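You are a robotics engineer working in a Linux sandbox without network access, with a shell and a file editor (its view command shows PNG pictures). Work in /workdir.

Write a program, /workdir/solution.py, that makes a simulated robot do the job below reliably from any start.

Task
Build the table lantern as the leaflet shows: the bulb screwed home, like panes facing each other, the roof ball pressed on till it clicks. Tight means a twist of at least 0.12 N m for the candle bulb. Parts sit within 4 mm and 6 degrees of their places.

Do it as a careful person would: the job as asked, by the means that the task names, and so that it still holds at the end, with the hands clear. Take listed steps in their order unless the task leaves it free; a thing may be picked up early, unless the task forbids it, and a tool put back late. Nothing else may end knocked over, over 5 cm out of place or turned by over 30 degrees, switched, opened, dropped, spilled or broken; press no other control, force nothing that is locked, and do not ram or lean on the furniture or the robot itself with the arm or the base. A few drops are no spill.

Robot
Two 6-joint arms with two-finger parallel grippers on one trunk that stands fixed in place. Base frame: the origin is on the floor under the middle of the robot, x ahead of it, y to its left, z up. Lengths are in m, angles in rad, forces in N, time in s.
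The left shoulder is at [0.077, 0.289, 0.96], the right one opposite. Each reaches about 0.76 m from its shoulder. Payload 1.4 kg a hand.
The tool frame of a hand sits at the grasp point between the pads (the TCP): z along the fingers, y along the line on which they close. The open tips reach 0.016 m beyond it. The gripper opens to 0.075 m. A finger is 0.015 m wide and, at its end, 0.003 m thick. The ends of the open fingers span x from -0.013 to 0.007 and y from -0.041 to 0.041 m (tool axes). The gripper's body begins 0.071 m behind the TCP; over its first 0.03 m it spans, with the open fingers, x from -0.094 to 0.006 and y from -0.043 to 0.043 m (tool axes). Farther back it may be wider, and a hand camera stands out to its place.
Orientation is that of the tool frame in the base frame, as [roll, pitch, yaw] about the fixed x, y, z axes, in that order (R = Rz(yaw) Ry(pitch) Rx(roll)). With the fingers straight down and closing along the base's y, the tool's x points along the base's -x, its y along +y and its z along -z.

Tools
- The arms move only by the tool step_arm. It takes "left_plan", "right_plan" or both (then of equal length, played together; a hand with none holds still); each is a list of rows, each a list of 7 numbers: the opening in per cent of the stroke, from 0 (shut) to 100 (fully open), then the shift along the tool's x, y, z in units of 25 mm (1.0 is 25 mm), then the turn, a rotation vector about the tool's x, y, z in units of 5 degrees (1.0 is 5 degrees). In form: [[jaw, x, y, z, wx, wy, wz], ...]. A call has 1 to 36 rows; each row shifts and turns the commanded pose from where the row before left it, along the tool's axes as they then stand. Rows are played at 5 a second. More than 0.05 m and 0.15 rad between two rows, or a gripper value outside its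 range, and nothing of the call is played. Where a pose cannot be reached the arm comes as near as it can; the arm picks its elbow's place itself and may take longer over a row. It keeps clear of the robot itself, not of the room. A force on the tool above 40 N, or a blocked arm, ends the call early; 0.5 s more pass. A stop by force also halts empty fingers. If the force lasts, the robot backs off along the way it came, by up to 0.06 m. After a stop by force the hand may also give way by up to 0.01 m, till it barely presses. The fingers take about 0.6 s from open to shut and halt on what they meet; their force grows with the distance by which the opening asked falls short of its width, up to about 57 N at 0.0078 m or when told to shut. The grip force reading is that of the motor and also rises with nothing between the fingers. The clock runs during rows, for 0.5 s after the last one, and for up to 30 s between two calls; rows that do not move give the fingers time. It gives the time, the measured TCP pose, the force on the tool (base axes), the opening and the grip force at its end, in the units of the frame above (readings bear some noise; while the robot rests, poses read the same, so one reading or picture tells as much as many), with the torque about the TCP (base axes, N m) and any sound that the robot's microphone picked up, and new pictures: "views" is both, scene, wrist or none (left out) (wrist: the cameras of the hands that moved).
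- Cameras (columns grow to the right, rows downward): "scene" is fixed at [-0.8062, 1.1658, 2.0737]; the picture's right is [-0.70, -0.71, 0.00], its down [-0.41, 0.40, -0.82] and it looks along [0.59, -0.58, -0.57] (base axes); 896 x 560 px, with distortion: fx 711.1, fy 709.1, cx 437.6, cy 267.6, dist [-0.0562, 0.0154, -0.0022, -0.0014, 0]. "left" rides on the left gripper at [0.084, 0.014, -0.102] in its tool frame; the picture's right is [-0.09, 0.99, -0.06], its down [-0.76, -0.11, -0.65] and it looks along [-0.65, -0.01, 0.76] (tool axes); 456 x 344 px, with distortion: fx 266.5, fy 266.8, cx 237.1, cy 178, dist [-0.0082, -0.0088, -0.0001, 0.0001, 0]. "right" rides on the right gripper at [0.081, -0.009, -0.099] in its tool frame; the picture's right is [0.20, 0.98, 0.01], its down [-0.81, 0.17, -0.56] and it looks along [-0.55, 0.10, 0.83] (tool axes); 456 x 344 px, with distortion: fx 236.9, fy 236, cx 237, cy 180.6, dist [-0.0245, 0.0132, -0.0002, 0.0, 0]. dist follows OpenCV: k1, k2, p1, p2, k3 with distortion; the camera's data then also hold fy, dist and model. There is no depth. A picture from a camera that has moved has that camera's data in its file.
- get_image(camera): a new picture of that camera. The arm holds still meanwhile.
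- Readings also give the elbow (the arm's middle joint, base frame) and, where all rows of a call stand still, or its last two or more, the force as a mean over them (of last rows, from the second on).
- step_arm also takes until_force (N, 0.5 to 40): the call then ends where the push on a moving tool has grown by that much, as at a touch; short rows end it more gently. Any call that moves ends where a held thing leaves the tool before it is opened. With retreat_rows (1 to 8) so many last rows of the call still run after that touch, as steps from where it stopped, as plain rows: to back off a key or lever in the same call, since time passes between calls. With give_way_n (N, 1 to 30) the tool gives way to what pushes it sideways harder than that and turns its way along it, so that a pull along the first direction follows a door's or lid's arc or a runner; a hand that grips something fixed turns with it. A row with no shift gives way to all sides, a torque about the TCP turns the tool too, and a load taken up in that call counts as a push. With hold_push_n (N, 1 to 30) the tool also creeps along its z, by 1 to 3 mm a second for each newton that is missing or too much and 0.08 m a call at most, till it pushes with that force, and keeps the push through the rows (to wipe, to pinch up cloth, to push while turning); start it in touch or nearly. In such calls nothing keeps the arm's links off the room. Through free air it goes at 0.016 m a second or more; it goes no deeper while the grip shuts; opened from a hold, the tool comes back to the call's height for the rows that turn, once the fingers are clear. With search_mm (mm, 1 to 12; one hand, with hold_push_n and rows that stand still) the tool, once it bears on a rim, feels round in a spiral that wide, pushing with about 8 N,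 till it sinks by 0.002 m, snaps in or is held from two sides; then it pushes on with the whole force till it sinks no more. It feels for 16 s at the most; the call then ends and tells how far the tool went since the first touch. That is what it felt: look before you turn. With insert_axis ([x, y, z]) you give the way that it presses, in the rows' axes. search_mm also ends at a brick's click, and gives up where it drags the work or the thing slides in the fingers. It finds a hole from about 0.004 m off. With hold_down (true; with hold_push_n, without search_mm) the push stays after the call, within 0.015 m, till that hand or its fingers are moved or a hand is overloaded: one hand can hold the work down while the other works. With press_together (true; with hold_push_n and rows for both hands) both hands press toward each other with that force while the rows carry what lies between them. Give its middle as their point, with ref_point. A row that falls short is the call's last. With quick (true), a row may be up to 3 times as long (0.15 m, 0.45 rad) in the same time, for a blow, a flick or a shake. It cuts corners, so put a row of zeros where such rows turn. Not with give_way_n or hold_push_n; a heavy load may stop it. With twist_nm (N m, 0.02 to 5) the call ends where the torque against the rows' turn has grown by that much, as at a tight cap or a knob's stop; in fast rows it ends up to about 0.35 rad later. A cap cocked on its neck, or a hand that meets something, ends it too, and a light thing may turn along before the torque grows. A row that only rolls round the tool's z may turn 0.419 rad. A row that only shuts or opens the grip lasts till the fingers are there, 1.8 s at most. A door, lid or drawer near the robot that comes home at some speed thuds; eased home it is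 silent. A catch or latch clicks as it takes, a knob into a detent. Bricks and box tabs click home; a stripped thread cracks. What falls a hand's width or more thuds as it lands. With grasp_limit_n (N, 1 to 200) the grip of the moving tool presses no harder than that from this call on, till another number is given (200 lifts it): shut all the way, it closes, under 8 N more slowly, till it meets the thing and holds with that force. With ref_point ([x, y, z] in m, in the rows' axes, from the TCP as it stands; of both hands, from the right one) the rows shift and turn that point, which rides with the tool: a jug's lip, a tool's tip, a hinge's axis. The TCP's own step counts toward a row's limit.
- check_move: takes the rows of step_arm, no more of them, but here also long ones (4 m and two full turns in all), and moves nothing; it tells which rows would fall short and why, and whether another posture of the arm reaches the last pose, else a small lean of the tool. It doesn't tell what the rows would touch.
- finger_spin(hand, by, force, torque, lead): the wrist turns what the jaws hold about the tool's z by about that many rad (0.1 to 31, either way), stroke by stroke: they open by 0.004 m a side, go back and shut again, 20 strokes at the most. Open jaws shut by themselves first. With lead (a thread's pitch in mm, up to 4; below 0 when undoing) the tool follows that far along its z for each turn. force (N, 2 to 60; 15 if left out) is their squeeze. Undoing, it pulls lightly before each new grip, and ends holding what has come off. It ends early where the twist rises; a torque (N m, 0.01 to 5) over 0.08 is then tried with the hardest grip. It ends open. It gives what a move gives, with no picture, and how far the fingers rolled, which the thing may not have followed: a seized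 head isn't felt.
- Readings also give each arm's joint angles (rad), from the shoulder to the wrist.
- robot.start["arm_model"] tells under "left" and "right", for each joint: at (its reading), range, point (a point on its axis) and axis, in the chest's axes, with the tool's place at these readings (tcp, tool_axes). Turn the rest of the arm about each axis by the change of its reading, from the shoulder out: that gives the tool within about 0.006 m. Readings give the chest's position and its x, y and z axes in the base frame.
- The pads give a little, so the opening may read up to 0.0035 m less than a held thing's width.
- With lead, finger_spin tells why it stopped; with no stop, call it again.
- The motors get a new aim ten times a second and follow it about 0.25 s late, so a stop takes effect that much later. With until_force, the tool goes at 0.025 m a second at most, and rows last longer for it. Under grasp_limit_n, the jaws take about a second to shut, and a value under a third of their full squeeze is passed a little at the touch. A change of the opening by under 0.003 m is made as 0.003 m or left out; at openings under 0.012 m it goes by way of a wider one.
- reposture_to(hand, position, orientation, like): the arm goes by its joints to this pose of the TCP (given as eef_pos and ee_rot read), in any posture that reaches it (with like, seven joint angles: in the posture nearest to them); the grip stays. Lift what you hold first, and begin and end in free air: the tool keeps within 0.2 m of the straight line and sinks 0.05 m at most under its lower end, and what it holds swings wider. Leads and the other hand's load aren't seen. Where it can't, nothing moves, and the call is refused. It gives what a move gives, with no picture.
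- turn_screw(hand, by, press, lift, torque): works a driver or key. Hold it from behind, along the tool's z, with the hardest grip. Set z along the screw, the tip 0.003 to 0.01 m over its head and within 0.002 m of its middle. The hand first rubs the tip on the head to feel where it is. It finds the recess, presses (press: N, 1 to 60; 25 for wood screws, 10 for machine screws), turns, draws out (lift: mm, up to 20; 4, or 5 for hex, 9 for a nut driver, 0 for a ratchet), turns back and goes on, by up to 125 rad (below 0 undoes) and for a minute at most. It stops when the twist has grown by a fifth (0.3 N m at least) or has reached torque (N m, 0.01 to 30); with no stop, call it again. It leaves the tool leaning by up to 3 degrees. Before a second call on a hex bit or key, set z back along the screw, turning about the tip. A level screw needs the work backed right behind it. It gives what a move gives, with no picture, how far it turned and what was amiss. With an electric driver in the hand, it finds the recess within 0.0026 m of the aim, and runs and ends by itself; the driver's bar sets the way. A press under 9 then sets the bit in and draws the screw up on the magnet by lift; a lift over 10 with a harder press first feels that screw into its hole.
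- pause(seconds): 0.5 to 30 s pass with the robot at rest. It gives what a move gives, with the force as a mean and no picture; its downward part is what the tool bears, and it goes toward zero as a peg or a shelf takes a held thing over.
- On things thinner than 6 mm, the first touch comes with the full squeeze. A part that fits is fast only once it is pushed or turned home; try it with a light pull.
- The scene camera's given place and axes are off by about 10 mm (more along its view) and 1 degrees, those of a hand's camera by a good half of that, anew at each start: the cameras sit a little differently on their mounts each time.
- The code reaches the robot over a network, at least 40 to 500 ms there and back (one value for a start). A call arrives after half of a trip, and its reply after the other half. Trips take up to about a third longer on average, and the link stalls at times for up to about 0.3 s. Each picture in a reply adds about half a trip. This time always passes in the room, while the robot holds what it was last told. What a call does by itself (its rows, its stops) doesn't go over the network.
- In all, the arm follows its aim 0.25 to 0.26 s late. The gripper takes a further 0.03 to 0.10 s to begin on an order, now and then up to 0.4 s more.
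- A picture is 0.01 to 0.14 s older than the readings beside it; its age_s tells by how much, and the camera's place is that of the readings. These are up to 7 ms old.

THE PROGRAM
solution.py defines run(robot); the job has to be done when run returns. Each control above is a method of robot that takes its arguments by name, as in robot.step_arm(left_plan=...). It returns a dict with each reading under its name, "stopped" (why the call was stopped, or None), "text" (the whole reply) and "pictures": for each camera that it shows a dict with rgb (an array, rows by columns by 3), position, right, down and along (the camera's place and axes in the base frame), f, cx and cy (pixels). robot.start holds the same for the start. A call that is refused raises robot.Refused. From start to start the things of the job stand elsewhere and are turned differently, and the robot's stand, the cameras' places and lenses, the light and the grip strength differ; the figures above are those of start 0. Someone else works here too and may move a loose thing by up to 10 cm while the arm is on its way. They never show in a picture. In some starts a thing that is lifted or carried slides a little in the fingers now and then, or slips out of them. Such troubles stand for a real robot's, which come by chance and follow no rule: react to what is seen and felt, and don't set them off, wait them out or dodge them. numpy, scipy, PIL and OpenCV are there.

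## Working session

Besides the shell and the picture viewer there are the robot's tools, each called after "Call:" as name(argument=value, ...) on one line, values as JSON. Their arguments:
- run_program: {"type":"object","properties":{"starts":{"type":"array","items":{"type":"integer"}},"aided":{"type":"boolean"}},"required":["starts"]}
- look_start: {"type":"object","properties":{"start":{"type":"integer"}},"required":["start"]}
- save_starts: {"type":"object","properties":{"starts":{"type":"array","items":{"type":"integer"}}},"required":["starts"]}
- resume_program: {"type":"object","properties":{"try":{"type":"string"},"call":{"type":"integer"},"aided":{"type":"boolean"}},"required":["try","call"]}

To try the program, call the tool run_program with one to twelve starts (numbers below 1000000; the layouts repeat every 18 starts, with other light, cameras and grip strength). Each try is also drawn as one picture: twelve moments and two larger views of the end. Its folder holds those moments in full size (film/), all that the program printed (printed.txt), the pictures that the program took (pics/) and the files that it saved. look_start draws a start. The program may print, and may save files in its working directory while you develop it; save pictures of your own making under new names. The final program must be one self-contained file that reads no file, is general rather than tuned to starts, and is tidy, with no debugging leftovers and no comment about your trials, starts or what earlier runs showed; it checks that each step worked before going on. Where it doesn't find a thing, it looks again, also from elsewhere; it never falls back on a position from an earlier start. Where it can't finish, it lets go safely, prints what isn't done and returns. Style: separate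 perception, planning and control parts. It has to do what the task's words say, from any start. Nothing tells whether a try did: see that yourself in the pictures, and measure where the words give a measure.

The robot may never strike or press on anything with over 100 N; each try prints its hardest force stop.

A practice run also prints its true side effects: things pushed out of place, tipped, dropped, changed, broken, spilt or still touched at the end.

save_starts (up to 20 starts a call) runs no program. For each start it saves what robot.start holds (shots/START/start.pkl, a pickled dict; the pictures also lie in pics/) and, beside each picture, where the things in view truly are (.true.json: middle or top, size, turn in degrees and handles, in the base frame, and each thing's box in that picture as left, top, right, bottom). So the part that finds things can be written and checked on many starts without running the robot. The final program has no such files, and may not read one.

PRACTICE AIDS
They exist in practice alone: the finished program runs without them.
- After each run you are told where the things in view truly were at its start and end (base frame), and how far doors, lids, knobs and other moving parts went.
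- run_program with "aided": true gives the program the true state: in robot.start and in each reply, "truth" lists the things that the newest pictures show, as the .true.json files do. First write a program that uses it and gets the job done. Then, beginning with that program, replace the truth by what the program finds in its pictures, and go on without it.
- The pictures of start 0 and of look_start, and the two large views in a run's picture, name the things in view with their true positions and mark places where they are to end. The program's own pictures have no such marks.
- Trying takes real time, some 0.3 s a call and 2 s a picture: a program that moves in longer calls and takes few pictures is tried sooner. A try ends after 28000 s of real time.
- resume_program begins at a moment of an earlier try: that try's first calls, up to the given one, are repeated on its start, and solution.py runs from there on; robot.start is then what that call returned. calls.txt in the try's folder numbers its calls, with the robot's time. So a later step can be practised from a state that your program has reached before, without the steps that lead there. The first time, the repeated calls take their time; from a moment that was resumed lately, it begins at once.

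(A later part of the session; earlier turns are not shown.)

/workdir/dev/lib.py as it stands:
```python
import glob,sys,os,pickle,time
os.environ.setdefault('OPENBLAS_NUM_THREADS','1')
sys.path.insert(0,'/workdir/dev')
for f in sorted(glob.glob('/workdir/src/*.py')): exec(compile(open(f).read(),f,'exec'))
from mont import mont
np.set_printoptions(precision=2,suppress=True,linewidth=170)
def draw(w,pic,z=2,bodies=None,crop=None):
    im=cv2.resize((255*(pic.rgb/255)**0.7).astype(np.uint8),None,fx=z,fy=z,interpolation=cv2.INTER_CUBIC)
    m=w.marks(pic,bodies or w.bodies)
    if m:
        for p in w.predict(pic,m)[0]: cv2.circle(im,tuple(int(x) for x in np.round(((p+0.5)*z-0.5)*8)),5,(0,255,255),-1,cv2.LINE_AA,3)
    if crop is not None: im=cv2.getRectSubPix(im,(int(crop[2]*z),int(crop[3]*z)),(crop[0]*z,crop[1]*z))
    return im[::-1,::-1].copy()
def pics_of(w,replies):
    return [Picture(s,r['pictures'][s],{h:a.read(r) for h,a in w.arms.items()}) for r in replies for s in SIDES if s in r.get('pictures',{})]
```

```bash
cd /workdir && cut -c1-150 runs/027_start9/log.txt | sed -n 141,400p | sed -e 's/ \[[-0-9., ]*\] w/ w/' 
```

```text
[102]    . r 23  t297 [557.8 -65.2 768.8] [1.0, 1.5, -0.2] w29.1 58.0
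[103] look r scen 0.75/28 frame 0.96/240 d[-0.1  0.1 -0.  -0.1 -0.1 -0.1]
[103] in hand [-1.2  0.2 -0.3  0.   0.2  0.1]
[104]    . r 7  t300 [563.7 -61.7 750.9] [-6.7, -3.4, 0.8] w29.1 58.2
[104] lowered [ 1.1  2.   0.2  0.2 -0.2 -0.2]
[105]    . r 4  t302 [564.7 -60.1 752.6] [-1.6, -1.2, -0.6] w29.1 58.2
[106]    . r 3 {'grasp_limit_n': 200} t303 [567.6 -57.9 754.6] [-4.4, -2.7, -1.0] w41.0 0.1
[107]    . r 6  t305 [553.8 -44.1 787.1] [6.2, 2.7, -0.8] w41.0 0.1
[108] look r scen 0.90/81 frame 0.94/274 d[ 0.2  0.4 -0.   0.   0.  -0.2]
[108] SITS frame False [ 1.1  4.5 -0.   0.   0.  -0.2] TRUTH [0.592, -0.008, 0.742] est-true [ 4. -7. -5.] yaw 150.0 tilt 0
[108] SETBACK the frame does not sit where it should
[108] STEP 2 screwing the bulb home cpu 36
[108] REACH bulb left cost 0.5 [   0.     0.    53.1 -155.9   90.     0. ] tilt 1 w 36.1
[109]    . r 25  t313 [ 527.7 -254.7  943.4] [7.0, 1.6, 0.6] w41.0 0.1
[110]    . r 24  t318 [ 343.6 -396.6 1038.1] [3.1, -0.3, 1.7] w41.0 0.2
[111]    . l 32  t326 [504.3 278.2 872.3] [-5.1, 0.3, 0.1] w54.3 0.1
[112] look l scen 0.94/237 bulb 1.00/48 d[ 0.3 -0.3 -0.1  0.3  0.5  0. ]
[113]    . l 6  t328 [502.7 275.8 862.3] [-3.5, 0.3, 0.9] w54.3 0.1
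[114]    . l 8  t331 [502.4 275.1 798.3] [-3.0, 0.5, 0.5] w54.3 0.0
[115] look l scen 0.92/244 bulb 0.88/90 d[ 0.2 -0.  -0.1 -0.  -0.1  0. ]
[116]    . l 5  t333 [500.9 275.  793.9] [-4.6, 0.6, 0.5] w54.3 0.1
[117]    . l 5  t335 [502.9 274.5 794.9] [2.8, 1.1, -0.3] w54.3 0.1
[117] grasp err [-0.3 -0.2  0.1 -0.1  0.1 -0.1] TRUTH [0.502, 0.276, 0.79] est-true [ 8. -5. -4.] yaw 43.0 tilt 0
[118]    . l 3 {'grasp_limit_n': 15} t337 [503.  274.4 794.9] [1.4, 0.6, -0.2] w35.9 13.1
[119]    . l 7  t339 [501.9 274.5 821.8] [0.7, -0.3, -1.6] w35.9 13.1
[120] look l scen 0.93/280 bulb 0.71/55 d[-3.3  5.1  0.3  6.   3.7 -0.1]
[120] in hand [ 0.7  0.1 -0.3 -0.2 -7.1  0.1]
[120] PLACE bulb on plinth [408.5  87.8 782.6   0.4   0.4 111.5]
[121]    . l 26  t346 [470.6 247.5 930.2] [5.5, -1.1, 2.7] w35.9 13.0
[122]    . l 25  t352 [403.9  96.2 866.6] [-0.7, -0.5, 1.3] w35.9 13.4
[123] look l scen 0.91/305 bulb 0.72/52 d[ 0.3  2.  -0.5  2.2 -0.4 -0.1]
[123] in hand [ 0.7  0.2  0.3  1.2 -8.8  0.3]
[124]    . r 19  t358 [ 421.7 -273.1  961.5] [-5.2, 1.2, -1.3] w4.4 0.0
[125]    . r 18  t362 [ 456.7 -116.2  895.3] [-5.0, 0.2, 0.2] w4.4 0.0
[126] look r scen 0.92/567 bulb 0.28/13 d[-0.1  0.1  0.2 -0.   0.   0. ]
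[127]    . l 12  t366 [401.9  97.  857.2] [-3.2, 2.4, 0.0] w35.9 13.5
[128] look l scen 0.83/293 bulb 0.70/53 d[-0.8 -1.   0.1 -1.2  0.8  0.1]
[129] look r scen 0.90/567 bulb 0.32/13 d[-0.  0.  0.  0. -0.  0.]
[130]    . l 15  t370 [405.   96.8 849.2] [-3.8, 2.3, 1.9] w35.9 13.2
[131]    . l 12  t374 [404.6  96.6 856. ] [-2.6, 0.9, 0.4] w35.9 13.1
[132] look l scen 0.83/288 bulb 0.59/50 d[ 0.3  0.6  0.2  0.8 -0.3 -0.1]
[133] look r scen 0.91/567 bulb 0.29/13 d[-0.  0.  0.  0. -0.  0.]
[134]    . l 15  t378 [405.1  97.3 849. ] [-4.5, 2.2, 2.2] w35.9 13.1
[135]    . l 12  t382 [403.5  97.8 854.8] [-3.6, 2.9, -0.5] w35.9 13.1
[136] look l scen 0.85/288 bulb 0.68/55 d[-0.1 -0.   0.  -0.1  0.1 -0. ]
[137] look r scen 0.91/568 bulb 0.35/13 d[-0.  0.  0.  0. -0.  0.]
[138]    . l 15  t386 [404.2  96.6 848.7] [-4.8, 2.4, 2.9] w35.9 12.8
[139]    . l 12  t389 [404.2  96.6 856. ] [-2.6, 2.8, -0.7] w35.9 13.2
[140] look l scen 0.92/293 bulb 0.72/52 d[-0.1 -0.  -0.  -0.1  0.1  0. ]
[141] look r scen 0.93/570 bulb 0.33/12 d[-0.  0. -0.  0. -0.  0.]
[142]    . l 15  t394 [404.5  96.8 848.8] [-5.7, 2.4, 2.9] w35.9 13.2
[143]    . l 12  t397 [403.4  97.2 853.8] [-4.7, 2.9, 0.0] w35.9 13.0
[144] look l scen 0.92/293 bulb 0.74/49 d[-0.3  0.1 -0.2  0.   0.3  0.1]
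[145] look r scen 0.91/570 bulb 0.30/12 d[-0.  0.  0. -0. -0.  0.]
[146]    . l 15  t402 [403.8  96.4 848.7] [-4.8, 1.7, 1.7] w35.9 12.8
[147]    . l 12  t405 [404.7  96.5 854.5] [-3.9, 2.4, -0.7] w35.7 13.4
[148] look l scen 0.91/288 bulb 0.76/48 d[ 0.1 -0.6  0.2 -0.8 -0.1  0. ]
[149] look r scen 0.92/569 bulb 0.27/12 d[-0.  0. -0.  0. -0.  0.]
[150]    . l 15  t410 [405.4  96.6 848.9] [-3.9, 2.9, 1.3] w35.9 13.3
[151]    . l 12  t413 [402.8  99.3 857.3] [-3.2, 1.5, -0.1] w35.7 13.0
[152] look l scen 0.92/288 bulb 0.60/48 d[ 0.1  0.5 -0.2  0.6 -0.2 -0.1]
[153] look r scen 0.92/568 bulb 0.26/12 d[-0.  0. -0. -0.  0.  0.]
[154]    . l 15  t418 [403.8  97.5 848.8] [-3.6, 2.6, 0.9] w35.7 12.8
[155]    . l 12  t421 [402.7  96.2 855.8] [-3.7, 3.6, 0.0] w35.7 13.0
[156] look l scen 0.93/292 bulb 0.74/50 d[-0.  -0.6 -0.  -0.7 -0.1  0. ]
[157] look r scen 0.92/568 bulb 0.23/13 d[ 0. -0. -0. -0.  0. -0.]
[158]    . l 15  t426 [404.4  95.3 848.7] [-4.5, 1.6, 2.8] w35.7 13.2
[159]    . l 12  t429 [404.3  98.3 856.9] [-3.1, 1.1, 0.5] w35.7 12.9
[160] look l scen 0.93/288 bulb 0.61/49 d[-0.2  0.7 -0.2  0.8  0.2 -0. ]
[161] look r scen 0.92/569 bulb 0.26/13 d[-0. -0. -0. -0.  0. -0.]
[162]    . l 15  t434 [405.9  97.2 849. ] [-4.8, 2.7, 2.2] w35.7 13.0
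[162] SETBACK the bulb does not go in
[163]    . l 6  t436 [406.4  95.4 862.8] [1.9, -0.6, -1.2] w35.7 13.4
[163] PLACE bulb on plinth [408.   87.5 782.8   0.5   0.4 111.2]
[164]    . r 19  t440 [ 418.  -275.9  962.2] [-1.1, 1.3, -0.7] w4.4 0.0
[165]    . r 19  t445 [ 339. -392. 1032.] [3.3, -0.4, 2.8] w4.4 0.0
[166]    . l 6  t447 [403.2  97.7 865.4] [0.0, 2.8, -1.9] w35.7 12.7
[167] look l scen 0.93/288 bulb 0.77/49 d[ 0.3 -0.6 -0.  -0.7 -0.4  0. ]
[167] in hand [-0.   0.2  0.3  0.1 -7.8  0.3]
[168]    . r 21  t453 [ 466.  -263.2 1010.9] [-6.1, -0.6, -3.8] w4.4 0.1
[169]    . r 20  t458 [517.  -75.3 964.7] [0.3, -0.6, 2.2] w4.4 0.0
[170] look r scen 0.57/723 bulb 0.45/11 d[ 0. -0. -0.  0.  0.  0.]
[171]    . l 12  t462 [402.5  96.7 855.9] [-3.7, 4.2, -1.1] w35.7 13.1
[172] look l scen 0.74/292 bulb 0.60/51 d[-0.  0. -0.  0.  0. -0.]
[173] look r scen 0.80/721 bulb 0.48/10 d[-0.  0.  0.  0.  0.  0.]
[174]    . l 15  t466 [404.3  98.4 848.8] [-3.9, 1.8, 1.2] w35.7 12.8
[175]    . l 12  t469 [403.1  98.7 857. ] [-3.0, 2.4, -1.1] w35.7 13.0
[176] look l scen 0.90/286 bulb 0.76/49 d[-0.   0.  -0.1 -0.  -0.  -0. ]
[177] look r scen 0.80/722 bulb 0.52/10 d[-0. -0.  0.  0.  0.  0.]
[178]    . l 15  t474 [404.5  97.9 848.5] [-4.2, 2.5, 1.6] w35.7 13.1
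[179]    . l 12  t477 [403.9  97.  857.1] [-4.0, 1.2, -0.1] w35.7 13.7
[180] look l scen 0.91/293 bulb 0.77/51 d[-0.   0.1 -0.1  0.  -0.   0. ]
[181] look r scen 0.80/723 bulb 0.39/10 d[-0.  0.  0.  0.  0.  0.]
[182]    . l 15  t482 [404.5  98.1 848.8] [-3.4, 1.5, 2.6] w35.7 12.6
[183]    . l 12  t485 [403.6  97.9 855.8] [-1.7, 1.2, 1.2] w35.7 13.5
[184] look l scen 0.93/290 bulb 0.66/51 d[-0.3  0.2 -0.   0.2  0.3  0. ]
[185] look r scen 0.83/722 bulb 0.33/10 d[-0.  0.  0.  0.  0.  0.]
[186]    . l 15  t490 [405.2  97.5 849. ] [-3.2, 2.6, 2.5] w35.7 12.3
[187]    . l 12  t493 [403.1  99.3 856.1] [-2.9, 2.4, -0.7] w35.7 12.8
[188] look l scen 0.93/282 bulb 0.78/45 d[ 0.3 -0.3 -0.  -0.4 -0.4  0. ]
[189] look r scen 0.86/724 bulb 0.30/10 d[-0.  0.  0.  0.  0.  0.]
[190]    . l 15  t498 [404.3  97.1 848.5] [-3.0, 0.9, 1.4] w35.7 12.8
[191]    . l 12  t501 [405.3  97.5 856. ] [-3.0, 2.5, -0.4] w35.7 12.6
[192] look l scen 0.93/292 bulb 0.71/50 d[-0.2  0.3  0.   0.4  0.3  0. ]
[193] look r scen 0.86/723 bulb 0.22/10 d[-0.  0.  0.  0.  0.  0.]
[194]    . l 15  t506 [405.9  97.1 848.8] [-4.0, 3.2, 1.5] w35.7 12.5
[195]    . l 12  t509 [403.4  98.7 856.6] [-3.5, 2.9, -0.3] w35.7 12.7
[196] look l scen 0.91/287 bulb 0.71/51 d[ 0.2 -0.1 -0.  -0.2 -0.3  0. ]
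[197] look r scen 0.87/724 bulb 0.14/10 d[-0.  0.  0.  0. -0.  0.]
[198]    . l 15  t514 [405.3  98.4 848.6] [-4.4, 2.0, 2.5] w35.7 12.5
[199]    . l 12  t517 [403.1  97.5 855.5] [-3.4, 2.2, -0.8] w35.7 13.4
[200] look l scen 0.91/291 bulb 0.63/51 d[ 0.2  0.   0.1  0.  -0.2  0. ]
[201] look r scen 0.88/723 bulb 0.30/10 d[-0.  0.  0.  0. -0.  0.]
[202]    . l 15  t522 [403.1  95.6 848.1] [-3.9, 2.6, 1.7] w35.7 13.1
[202] threaded [-1.1  2.6 -3.5  1.  -0.6 -0.7]
[203]    . l 5  t524 [408.8 101.8 847.1] [0.3, -2.6, 8.6] w35.7 12.2
[204]    . l 5  t525 [410.1 102.  845.9] [-4.5, 1.9, 9.1] w35.5 11.3
[204] SETBACK the bulb does not go all the way down
[205]    . l 5  t527 [399.   96.3 853.1] [0.6, 0.8, -2.1] w35.5 11.9
[205] PLACE bulb on plinth [406.3  87.3 782.6   0.5   0.4 111.5]
[206]    . r 21  t532 [ 461.4 -274.4 1012.2] [1.7, 0.3, -0.2] w4.4 0.0
[207]    . r 20  t537 [ 339.8 -393.2 1034. ] [3.7, -1.5, 1.1] w4.4 0.1
[208]    . l 5  t539 [402.4  99.  861.9] [0.4, -1.2, -2.5] w35.5 11.4
[209] look l scen 0.86/293 bulb 0.61/49 d[ 0.2  0.4  0.3 -0.3 -0.6 -0. ]
[209] in hand [-1.   0.2 -0.1  0.7 -7.3  0.2]
[210]    . r 35  t548 [508.8 -84.  925.9] [-1.8, -1.1, -0.3] w4.4 0.0
[211] look r scen 0.85/739 bulb 0.46/13 d[-0.   0.1  0.1  0.1  0.1 -0. ]
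[212]    . l 12  t551 [405.1  99.5 857.7] [-3.9, 2.1, 0.1] w35.5 11.6
[213] look l scen 0.93/290 bulb 0.75/54 d[ 0.1  0.1 -0.   0.  -0.1 -0. ]
[214] look r scen 0.85/740 bulb 0.47/13 d[-0. -0.  0.  0.  0. -0.]
[215]    . l 15  t556 [405.5  97.4 845.8] [-2.9, 1.6, -0.1] w35.5 11.2
[215] threaded [-0.7 -0.1 -5.3  0.6 -0.5 -0.4]
[216]    . l 5  t558 [406.6  98.1 837. ] [0.6, -0.2, 3.0] w35.5 12.1
[216] lowered [-0.6 -1.9 -1.1 -0.2 -0.  -0.1]
[217]    . l 5  t560 [406.5  98.8 837.8] [-3.8, 3.2, -0.4] w35.5 12.3
[218]    . l 3 {'grasp_limit_n': 200} t562 [406.1  97.9 837.6] [0.6, -0.4, -0.5] w47.7 0.0
[219]    . l 8  t564 [400.5  92.2 899.5] [0.3, 0.2, -1.6] w47.7 0.0
[220] look l scen 0.91/410 bulb 0.96/49 d[ 0.4  1.5  1.4 -1.2 -0.4  0.3]
[221] look r scen 0.82/737 bulb 0.88/28 d[-0.   0.1  0.3  0.2  0.1 -0.1]
[221] SITS bulb True [ 0.2 -0.5  1.2 -1.3 -0.5  0.2] TRUTH [0.402, 0.091, 0.834] est-true [ 5. -4. -3.] yaw -158.0 tilt 0
[221] REACH bulb left cost 0.0 [ -0.3   0.1  47.7 107.  144.7  -0. ] tilt 1 w 36.2
[222]    . r 36  t573 [ 337.8 -393.4 1034.1] [2.1, -1.1, 1.6] w4.4 0.1
[223]    . l 26  t579 [390.4  98.6 923.6] [-1.3, 0.4, -0.5] w54.5 0.1
[224]    . l 25  t585 [403.7  95.8 900.7] [-3.2, 1.5, -0.6] w54.5 0.0
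[225] look l scen 0.76/622 bulb 0.85/52 d[-0.4 -0.   0.6  0.2  0.4  0.1]
[226]    . l 5  t587 [403.3  93.6 900.4] [0.0, 0.1, 0.7] w54.5 0.1
[227]    . l 8  t590 [403.   92.3 836.3] [0.5, -0.3, 1.2] w54.5 0.1
[228] look l scen 0.88/494 bulb 0.79/94 d[ 0.1 -0.1  0.3 -0.  -0.1 -0.1]
[228] grasp err [ 0.1 -0.7 -0.2  0.1 -0.3  0.2] TRUTH [0.402, 0.091, 0.834] est-true [ 6. -4. -2.] yaw -158.0 tilt 0
[229]    . l 3 {'grasp_limit_n': 10} t594 [402.1  92.6 833.4] [-0.8, -0.1, 1.5] w34.0 12.0
[230]    . l 33 {'twist_nm': 0.2} t602 [402.3  95.5 831.8] [3.9, -2.3, 0.5] w34.2 12.6
[231]    . l 3 {'grasp_limit_n': 200} t604 [402.3  95.9 831.6] [-0.9, 0.7, 0.1] w50.2 0.1
[232]    . l 33  t612 [402.4  95.9 832.1] [4.1, -1.7, -0.8] w50.2 0.0
[233] look l scen 0.93/271 plinth 0.77/301 d[-0.1 -0.1 -0.   0.   0.   0. ]
[234]    . l 5  t614 [402.3  96.3 831.7] [2.4, -1.7, -0.6] w50.2 0.0
[235]    . l 5  t616 [402.5  95.2 833.7] [0.8, -0.8, -1.6] w50.2 0.1
[236]    . l 3 {'grasp_limit_n': 10} t618 [403.3  94.4 834.5] [-2.3, 0.3, 0.1] w35.2 14.5
[237]    . l 33 {'twist_nm': 0.2} t626 [402.2  95.5 832.4] [4.1, -3.5, 1.0] w35.2 14.0
[238]    . l 3 {'grasp_limit_n': 200} t628 [402.2  95.7 832.1] [0.4, -0.1, 0.1] w50.2 0.1
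[239]    . l 33  t635 [402.7  97.1 831.6] [3.6, -3.2, -0.5] w50.2 0.0
[240] look l scen 0.92/268 plinth 0.73/305 d[-0.1 -0.1 -0.   0.   0.   0.1]
[241]    . l 5  t637 [404.2  95.6 834.9] [3.7, -2.8, -0.4] w50.2 0.1
[242]    . l 3 {'grasp_limit_n': 10} t640 [404.7  95.1 834.9] [1.9, -2.1, 0.3] w35.5 7.3
[243]    . l 33 {'twist_nm': 0.2} t651 [402.1  93.8 832.8] [2.9, -1.7, 0.1] w35.3 7.2
[244]    . l 3 {'grasp_limit_n': 200} t652 [401.7  94.7 832.4] [1.5, -0.8, -0.9] w50.3 0.0
[245]    . l 33  t660 [403.2  95.2 831.6] [5.2, -1.7, -1.5] w50.3 0.0
[246] look l scen 0.94/272 plinth 0.72/301 d[ 0.1 -0.1 -0.   0.   0.  -0. ]
[247]    . l 5  t662 [403.5  96.3 833.6] [4.2, -1.9, 0.0] w50.3 0.0
[248]    . l 5  t664 [402.8  94.9 834.7] [0.1, -0.3, -1.7] w50.3 0.1
[249]    . l 3 {'grasp_limit_n': 10} t666 [404.2  94.9 836.4] [-0.8, -0.4, 0.4] w34.8 12.2
[250]    . l 33 {'twist_nm': 0.2} t676 [402.7  94.2 834.2] [1.5, -1.5, -0.1] w34.8 11.2
[251]    . l 3 {'grasp_limit_n': 200} t678 [403.8  95.4 834. ] [2.6, -2.0, 0.1] w49.8 0.1
[252]    . l 33  t685 [403.4  96.6 832.6] [3.8, -2.6, -0.9] w49.8 0.2
[253] look l scen 0.93/274 plinth 0.67/299 d[-0.1 -0.1 -0.   0.   0.   0. ]
[254]    . l 5  t688 [404.3  94.4 834.1] [-1.0, -0.3, -1.2] w49.8 0.1
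[255]    . l 3 {'grasp_limit_n': 10} t690 [404.4  94.3 835.3] [2.6, -1.1, 0.5] w35.7 11.3
[256]    . l 33 {'twist_nm': 0.2} t702 [402.4  94.4 832.8] [3.3, -2.6, 1.0] w35.7 10.9
[257]    . l 3 {'grasp_limit_n': 200} t704 [402.3  94.4 832.6] [-0.4, 0.3, -0.4] w49.8 0.1
[258]    . l 33  t712 [403.8  97.1 832.5] [2.7, -2.8, -1.3] w49.8 0.1
[259] look l scen 0.93/276 plinth 0.66/299 d[ 0.  0. -0.  0.  0. -0.]
[260]    . l 5  t714 [403.2  96.  833.3] [4.1, -1.3, -0.7] w49.8 0.0
[261]    . l 5  t716 [401.3  95.5 833.2] [-4.0, 1.9, -0.7] w49.8 0.1
[262]    . l 5  t718 [402.2  95.3 834.2] [-0.6, 0.0, -0.8] w49.8 0.1
[263]    . l 3 {'grasp_limit_n': 10} t720 [403.8  94.4 836.2] [0.5, 0.4, 0.3] w35.9 7.3
[264]    . l 33 {'twist_nm': 0.2} t728 [402.9  95.  834.8] [2.9, -3.5, 0.7] w35.9 7.0
[265]    . l 3 {'grasp_limit_n': 200} t731 [402.8  95.  834.7] [0.0, -0.4, 0.6] w50.0 0.0
[266]    . l 33  t738 [401.8  98.4 831.7] [2.5, -0.8, -0.1] w50.0 0.1
[267] look l scen 0.92/268 plinth 0.64/306 d[ 0.   0.1 -0.   0.   0.  -0. ]
[268]    . l 5  t740 [401.5  96.6 833.9] [-1.8, 1.1, -1.0] w50.0 0.2
[269]    . l 5  t742 [402.   96.2 834.3] [-2.0, 0.5, -1.4] w50.0 0.0
[270]    . l 3 {'grasp_limit_n': 10} t745 [404.   94.9 835. ] [-0.6, 0.7, 0.4] w35.2 14.4
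[271]    . l 33 {'twist_nm': 0.2} t753 [402.3  95.  833.4] [4.7, -2.8, 1.2] w35.2 13.5
[272]    . l 3 {'grasp_limit_n': 200} t755 [402.2  95.1 833.2] [-0.7, 1.0, 0.8] w50.2 0.1
[273]    . l 33  t762 [402.   99.5 831.2] [4.0, -2.7, -0.9] w50.2 0.0
[274] look l scen 0.95/265 plinth 0.64/308 d[-0.  -0.1  0.   0.   0.   0. ]
[275]    . l 5  t764 [400.   98.1 831.8] [-2.8, 0.9, 0.0] w50.2 0.0
[276]    . l 5  t766 [402.6  95.8 834.5] [-3.8, 2.4, -0.3] w50.2 0.0
[277]    . l 3 {'grasp_limit_n': 10} t768 [403.9  94.2 834.9] [1.3, -1.0, 0.9] w35.9 11.9
[278]    . l 33 {'twist_nm': 0.2} t772 [405.2  93.8 835.3] [4.2, -1.6, 0.5] w35.9 11.8 !!stopped in row 8 (left hand): the torqu
[279]    . l 3 {'grasp_limit_n': 200} t774 [403.2  94.9 834.1] [-2.7, 1.2, -0.3] w50.0 0.1
[280]    . l 7  t776 [401.3  94.8 832.3] [3.9, -2.0, -0.4] w50.0 0.1
[281] look l scen 0.93/270 plinth 0.64/302 d[-0.  0. -0.  0.  0.  0.]
[282]    . l 5  t778 [401.4  94.5 834. ] [1.7, -0.5, -1.8] w50.0 0.0
[283]    . l 5  t780 [401.3  94.1 835.4] [-1.4, 1.3, 1.2] w50.0 0.2
[284]    . l 3 {'grasp_limit_n': 10} t783 [402.5  93.6 835.9] [-0.7, -0.1, 1.5] w35.2 11.3
[285]    . l 33 {'twist_nm': 0.2} t785 [402.9  93.1 836.1] [4.0, -1.9, 1.9] w35.2 11.0 !!stopped in row 4 (left hand): the torqu
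[286]    . l 3 {'grasp_limit_n': 200} t787 [402.6  93.2 835.9] [1.8, -1.0, -0.9] w50.2 0.0
[287]    . l 6  t789 [401.9  94.3 832.8] [8.2, -4.2, -0.7] w50.2 0.2
[288] look l scen 0.94/275 plinth 0.65/301 d[ 0.1 -0.1 -0.   0.   0.  -0. ]
[289]    . l 3 {'grasp_limit_n': 200} t791 [401.5  94.4 832.6] [1.4, -0.1, -0.5] w47.1 0.1
[290]    . l 8  t793 [399.7  96.  892. ] [0.3, 0.3, -1.3] w47.1 0.1
[291] look l scen 0.93/582 bulb 1.00/53 d[ 0.   0.1 -1.2 -0.3  0.1 -0. ]
[291] STEP 3 post 1 cpu 46
[291] REACH post left cost 0.8 [   0.     0.   131.8 -114.9  114.9   22.9] tilt 22 w 21.3
[292]    . l 35  t802 [533.7 242.3 915.6] [-3.9, -0.1, -0.8] w39.1 0.1
[293] look l scen 0.88/474 post 0.96/118 d[ 0. -0. -0. -0. -0. -0.]
[294]    . l 7  t805 [545.9 229.2 872.1] [-0.4, 1.1, 1.3] w39.1 0.0
[295] look l scen 0.91/424 post 0.97/155 d[ 0.  0.  0. -0. -0. -0.]
[296]    . l 5  t807 [547.1 227.8 872.2] [-2.9, 0.3, 0.4] w39.1 0.0
[297]    . l 5  t809 [546.1 227.  869.4] [-6.2, 0.7, -0.5] w39.1 0.0
[297] grasp err [ 1.  -0.4  0.6  0.2  0.1 -0.1] TRUTH [0.548, 0.227, 0.819] est-true [ 7. -5. -5.] yaw -137.0 tilt 0
[298]    . l 3 {'grasp_limit_n': 200} t810 [546.  226.1 869.7] [-5.6, -0.1, 0.2] w20.5 58.8
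[299]    . l 7  t813 [543.4 226.6 896.6] [2.6, 1.0, -2.0] w20.5 58.3
[300] look l scen 0.87/405 post 0.97/138 d[-1.3  0.   0.3 -0.4  0.5 -0.1]
[300] in hand [-1.3  0.1 -0.6 -0.4  0.3  0.2]
[300] PLACE post on plinth [ 358.8   26.3  746.4   -0.8   -0.  -173.6]
[301]    . l 34  t821 [353.8  35.2 914.9] [-0.4, 1.0, -0.2] w20.5 58.5
[302] look l scen 0.88/302 post 0.92/136 d[-0.1 -0.2  0.  -0.1  0.   0. ]
[302] in hand [-1.4  0.1 -0.6 -0.5  0.4  0.2]
[303]    . r 24  t828 [ 337.9 -216.3  982.2] [4.5, -0.3, 1.6] w4.4 0.1
[304]    . r 24  t833 [228.8 -86.1 928. ] [1.9, 1.7, 0.9] w4.4 0.1
[305] look r scen 0.79/659 post 0.90/48 d[-0.1  1.4  0.   0.4  0.   0.1]
[306]    . l 12  t837 [353.5  34.  903.9] [3.1, -2.9, 0.8] w20.5 57.9
[307] look l scen 0.86/344 post 0.89/137 d[ 0.  -0.1 -0.  -0.1 -0.   0. ]
[308] look r scen 0.82/647 post 0.96/51 d[-0.   0.1  0.   0.   0.   0. ]
[309]    . l 15  t842 [351.8  34.2 892.1] [4.4, -1.1, -0.1] w20.5 57.7
[309] threaded [ 0.  -0.1 -6.3 -0.   1.3  1.1]
[310]    . l 6  t844 [354.1  35.6 879.6] [-1.2, -0.8, 3.3] w20.5 58.2
[310] lowered [-0.9 -0.9  0.2  0.1  0.5  0.1]
[311]    . l 15  t848 [351.3  40.3 871.3] [-0.2, -1.0, 27.0] w20.5 57.9
[312]    . l 14  t851 [353.7  34.6 879.8] [2.4, -2.1, 0.0] w20.5 58.0
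[313]    . l 4  t853 [353.6  34.5 879.7] [0.9, 0.3, -1.1] w20.5 57.8
[314]    . l 3 {'grasp_limit_n': 200} t854 [353.6  34.5 879.7] [0.8, 0.6, 0.0] w32.5 0.1
[315]    . l 6  t856 [350.1  53.8 920.4] [-1.2, -0.4, -3.3] w32.5 0.0
[316] look l scen 0.88/396 post 0.96/124 d[-0.6  0.2  0.2 -0.  -0.4 -0.1]
[317] look r scen 0.83/650 post 0.89/52 d[-0.1 -0.3 -0.  -0.1  0.   0.1]
[317] SITS post True [-0.6  0.4  0.5  0.3  0.   0.2] TRUTH [0.354, 0.03, 0.827] est-true [ 5. -3. -2.] yaw -173.0 tilt 0
[317] STEP 14 clearing the hands cpu 49
[318]    . l 35  t865 [ 327.5  399.9 1035.3] [-0.7, -1.0, -2.5] w32.5 0.1
[319]    . r 24  t871 [ 337.1 -216.   979.5] [-1.1, 0.0, -1.2] w4.4 0.1
[320]    . r 24  t876 [ 341.4 -393.1 1031.1] [-2.9, 1.2, -2.7] w4.4 0.1
```

```bash
cd /workdir/dev && python show.py 027_start9 2 0.9 133b 132b 177b 214b
```

```text
(no output)
```

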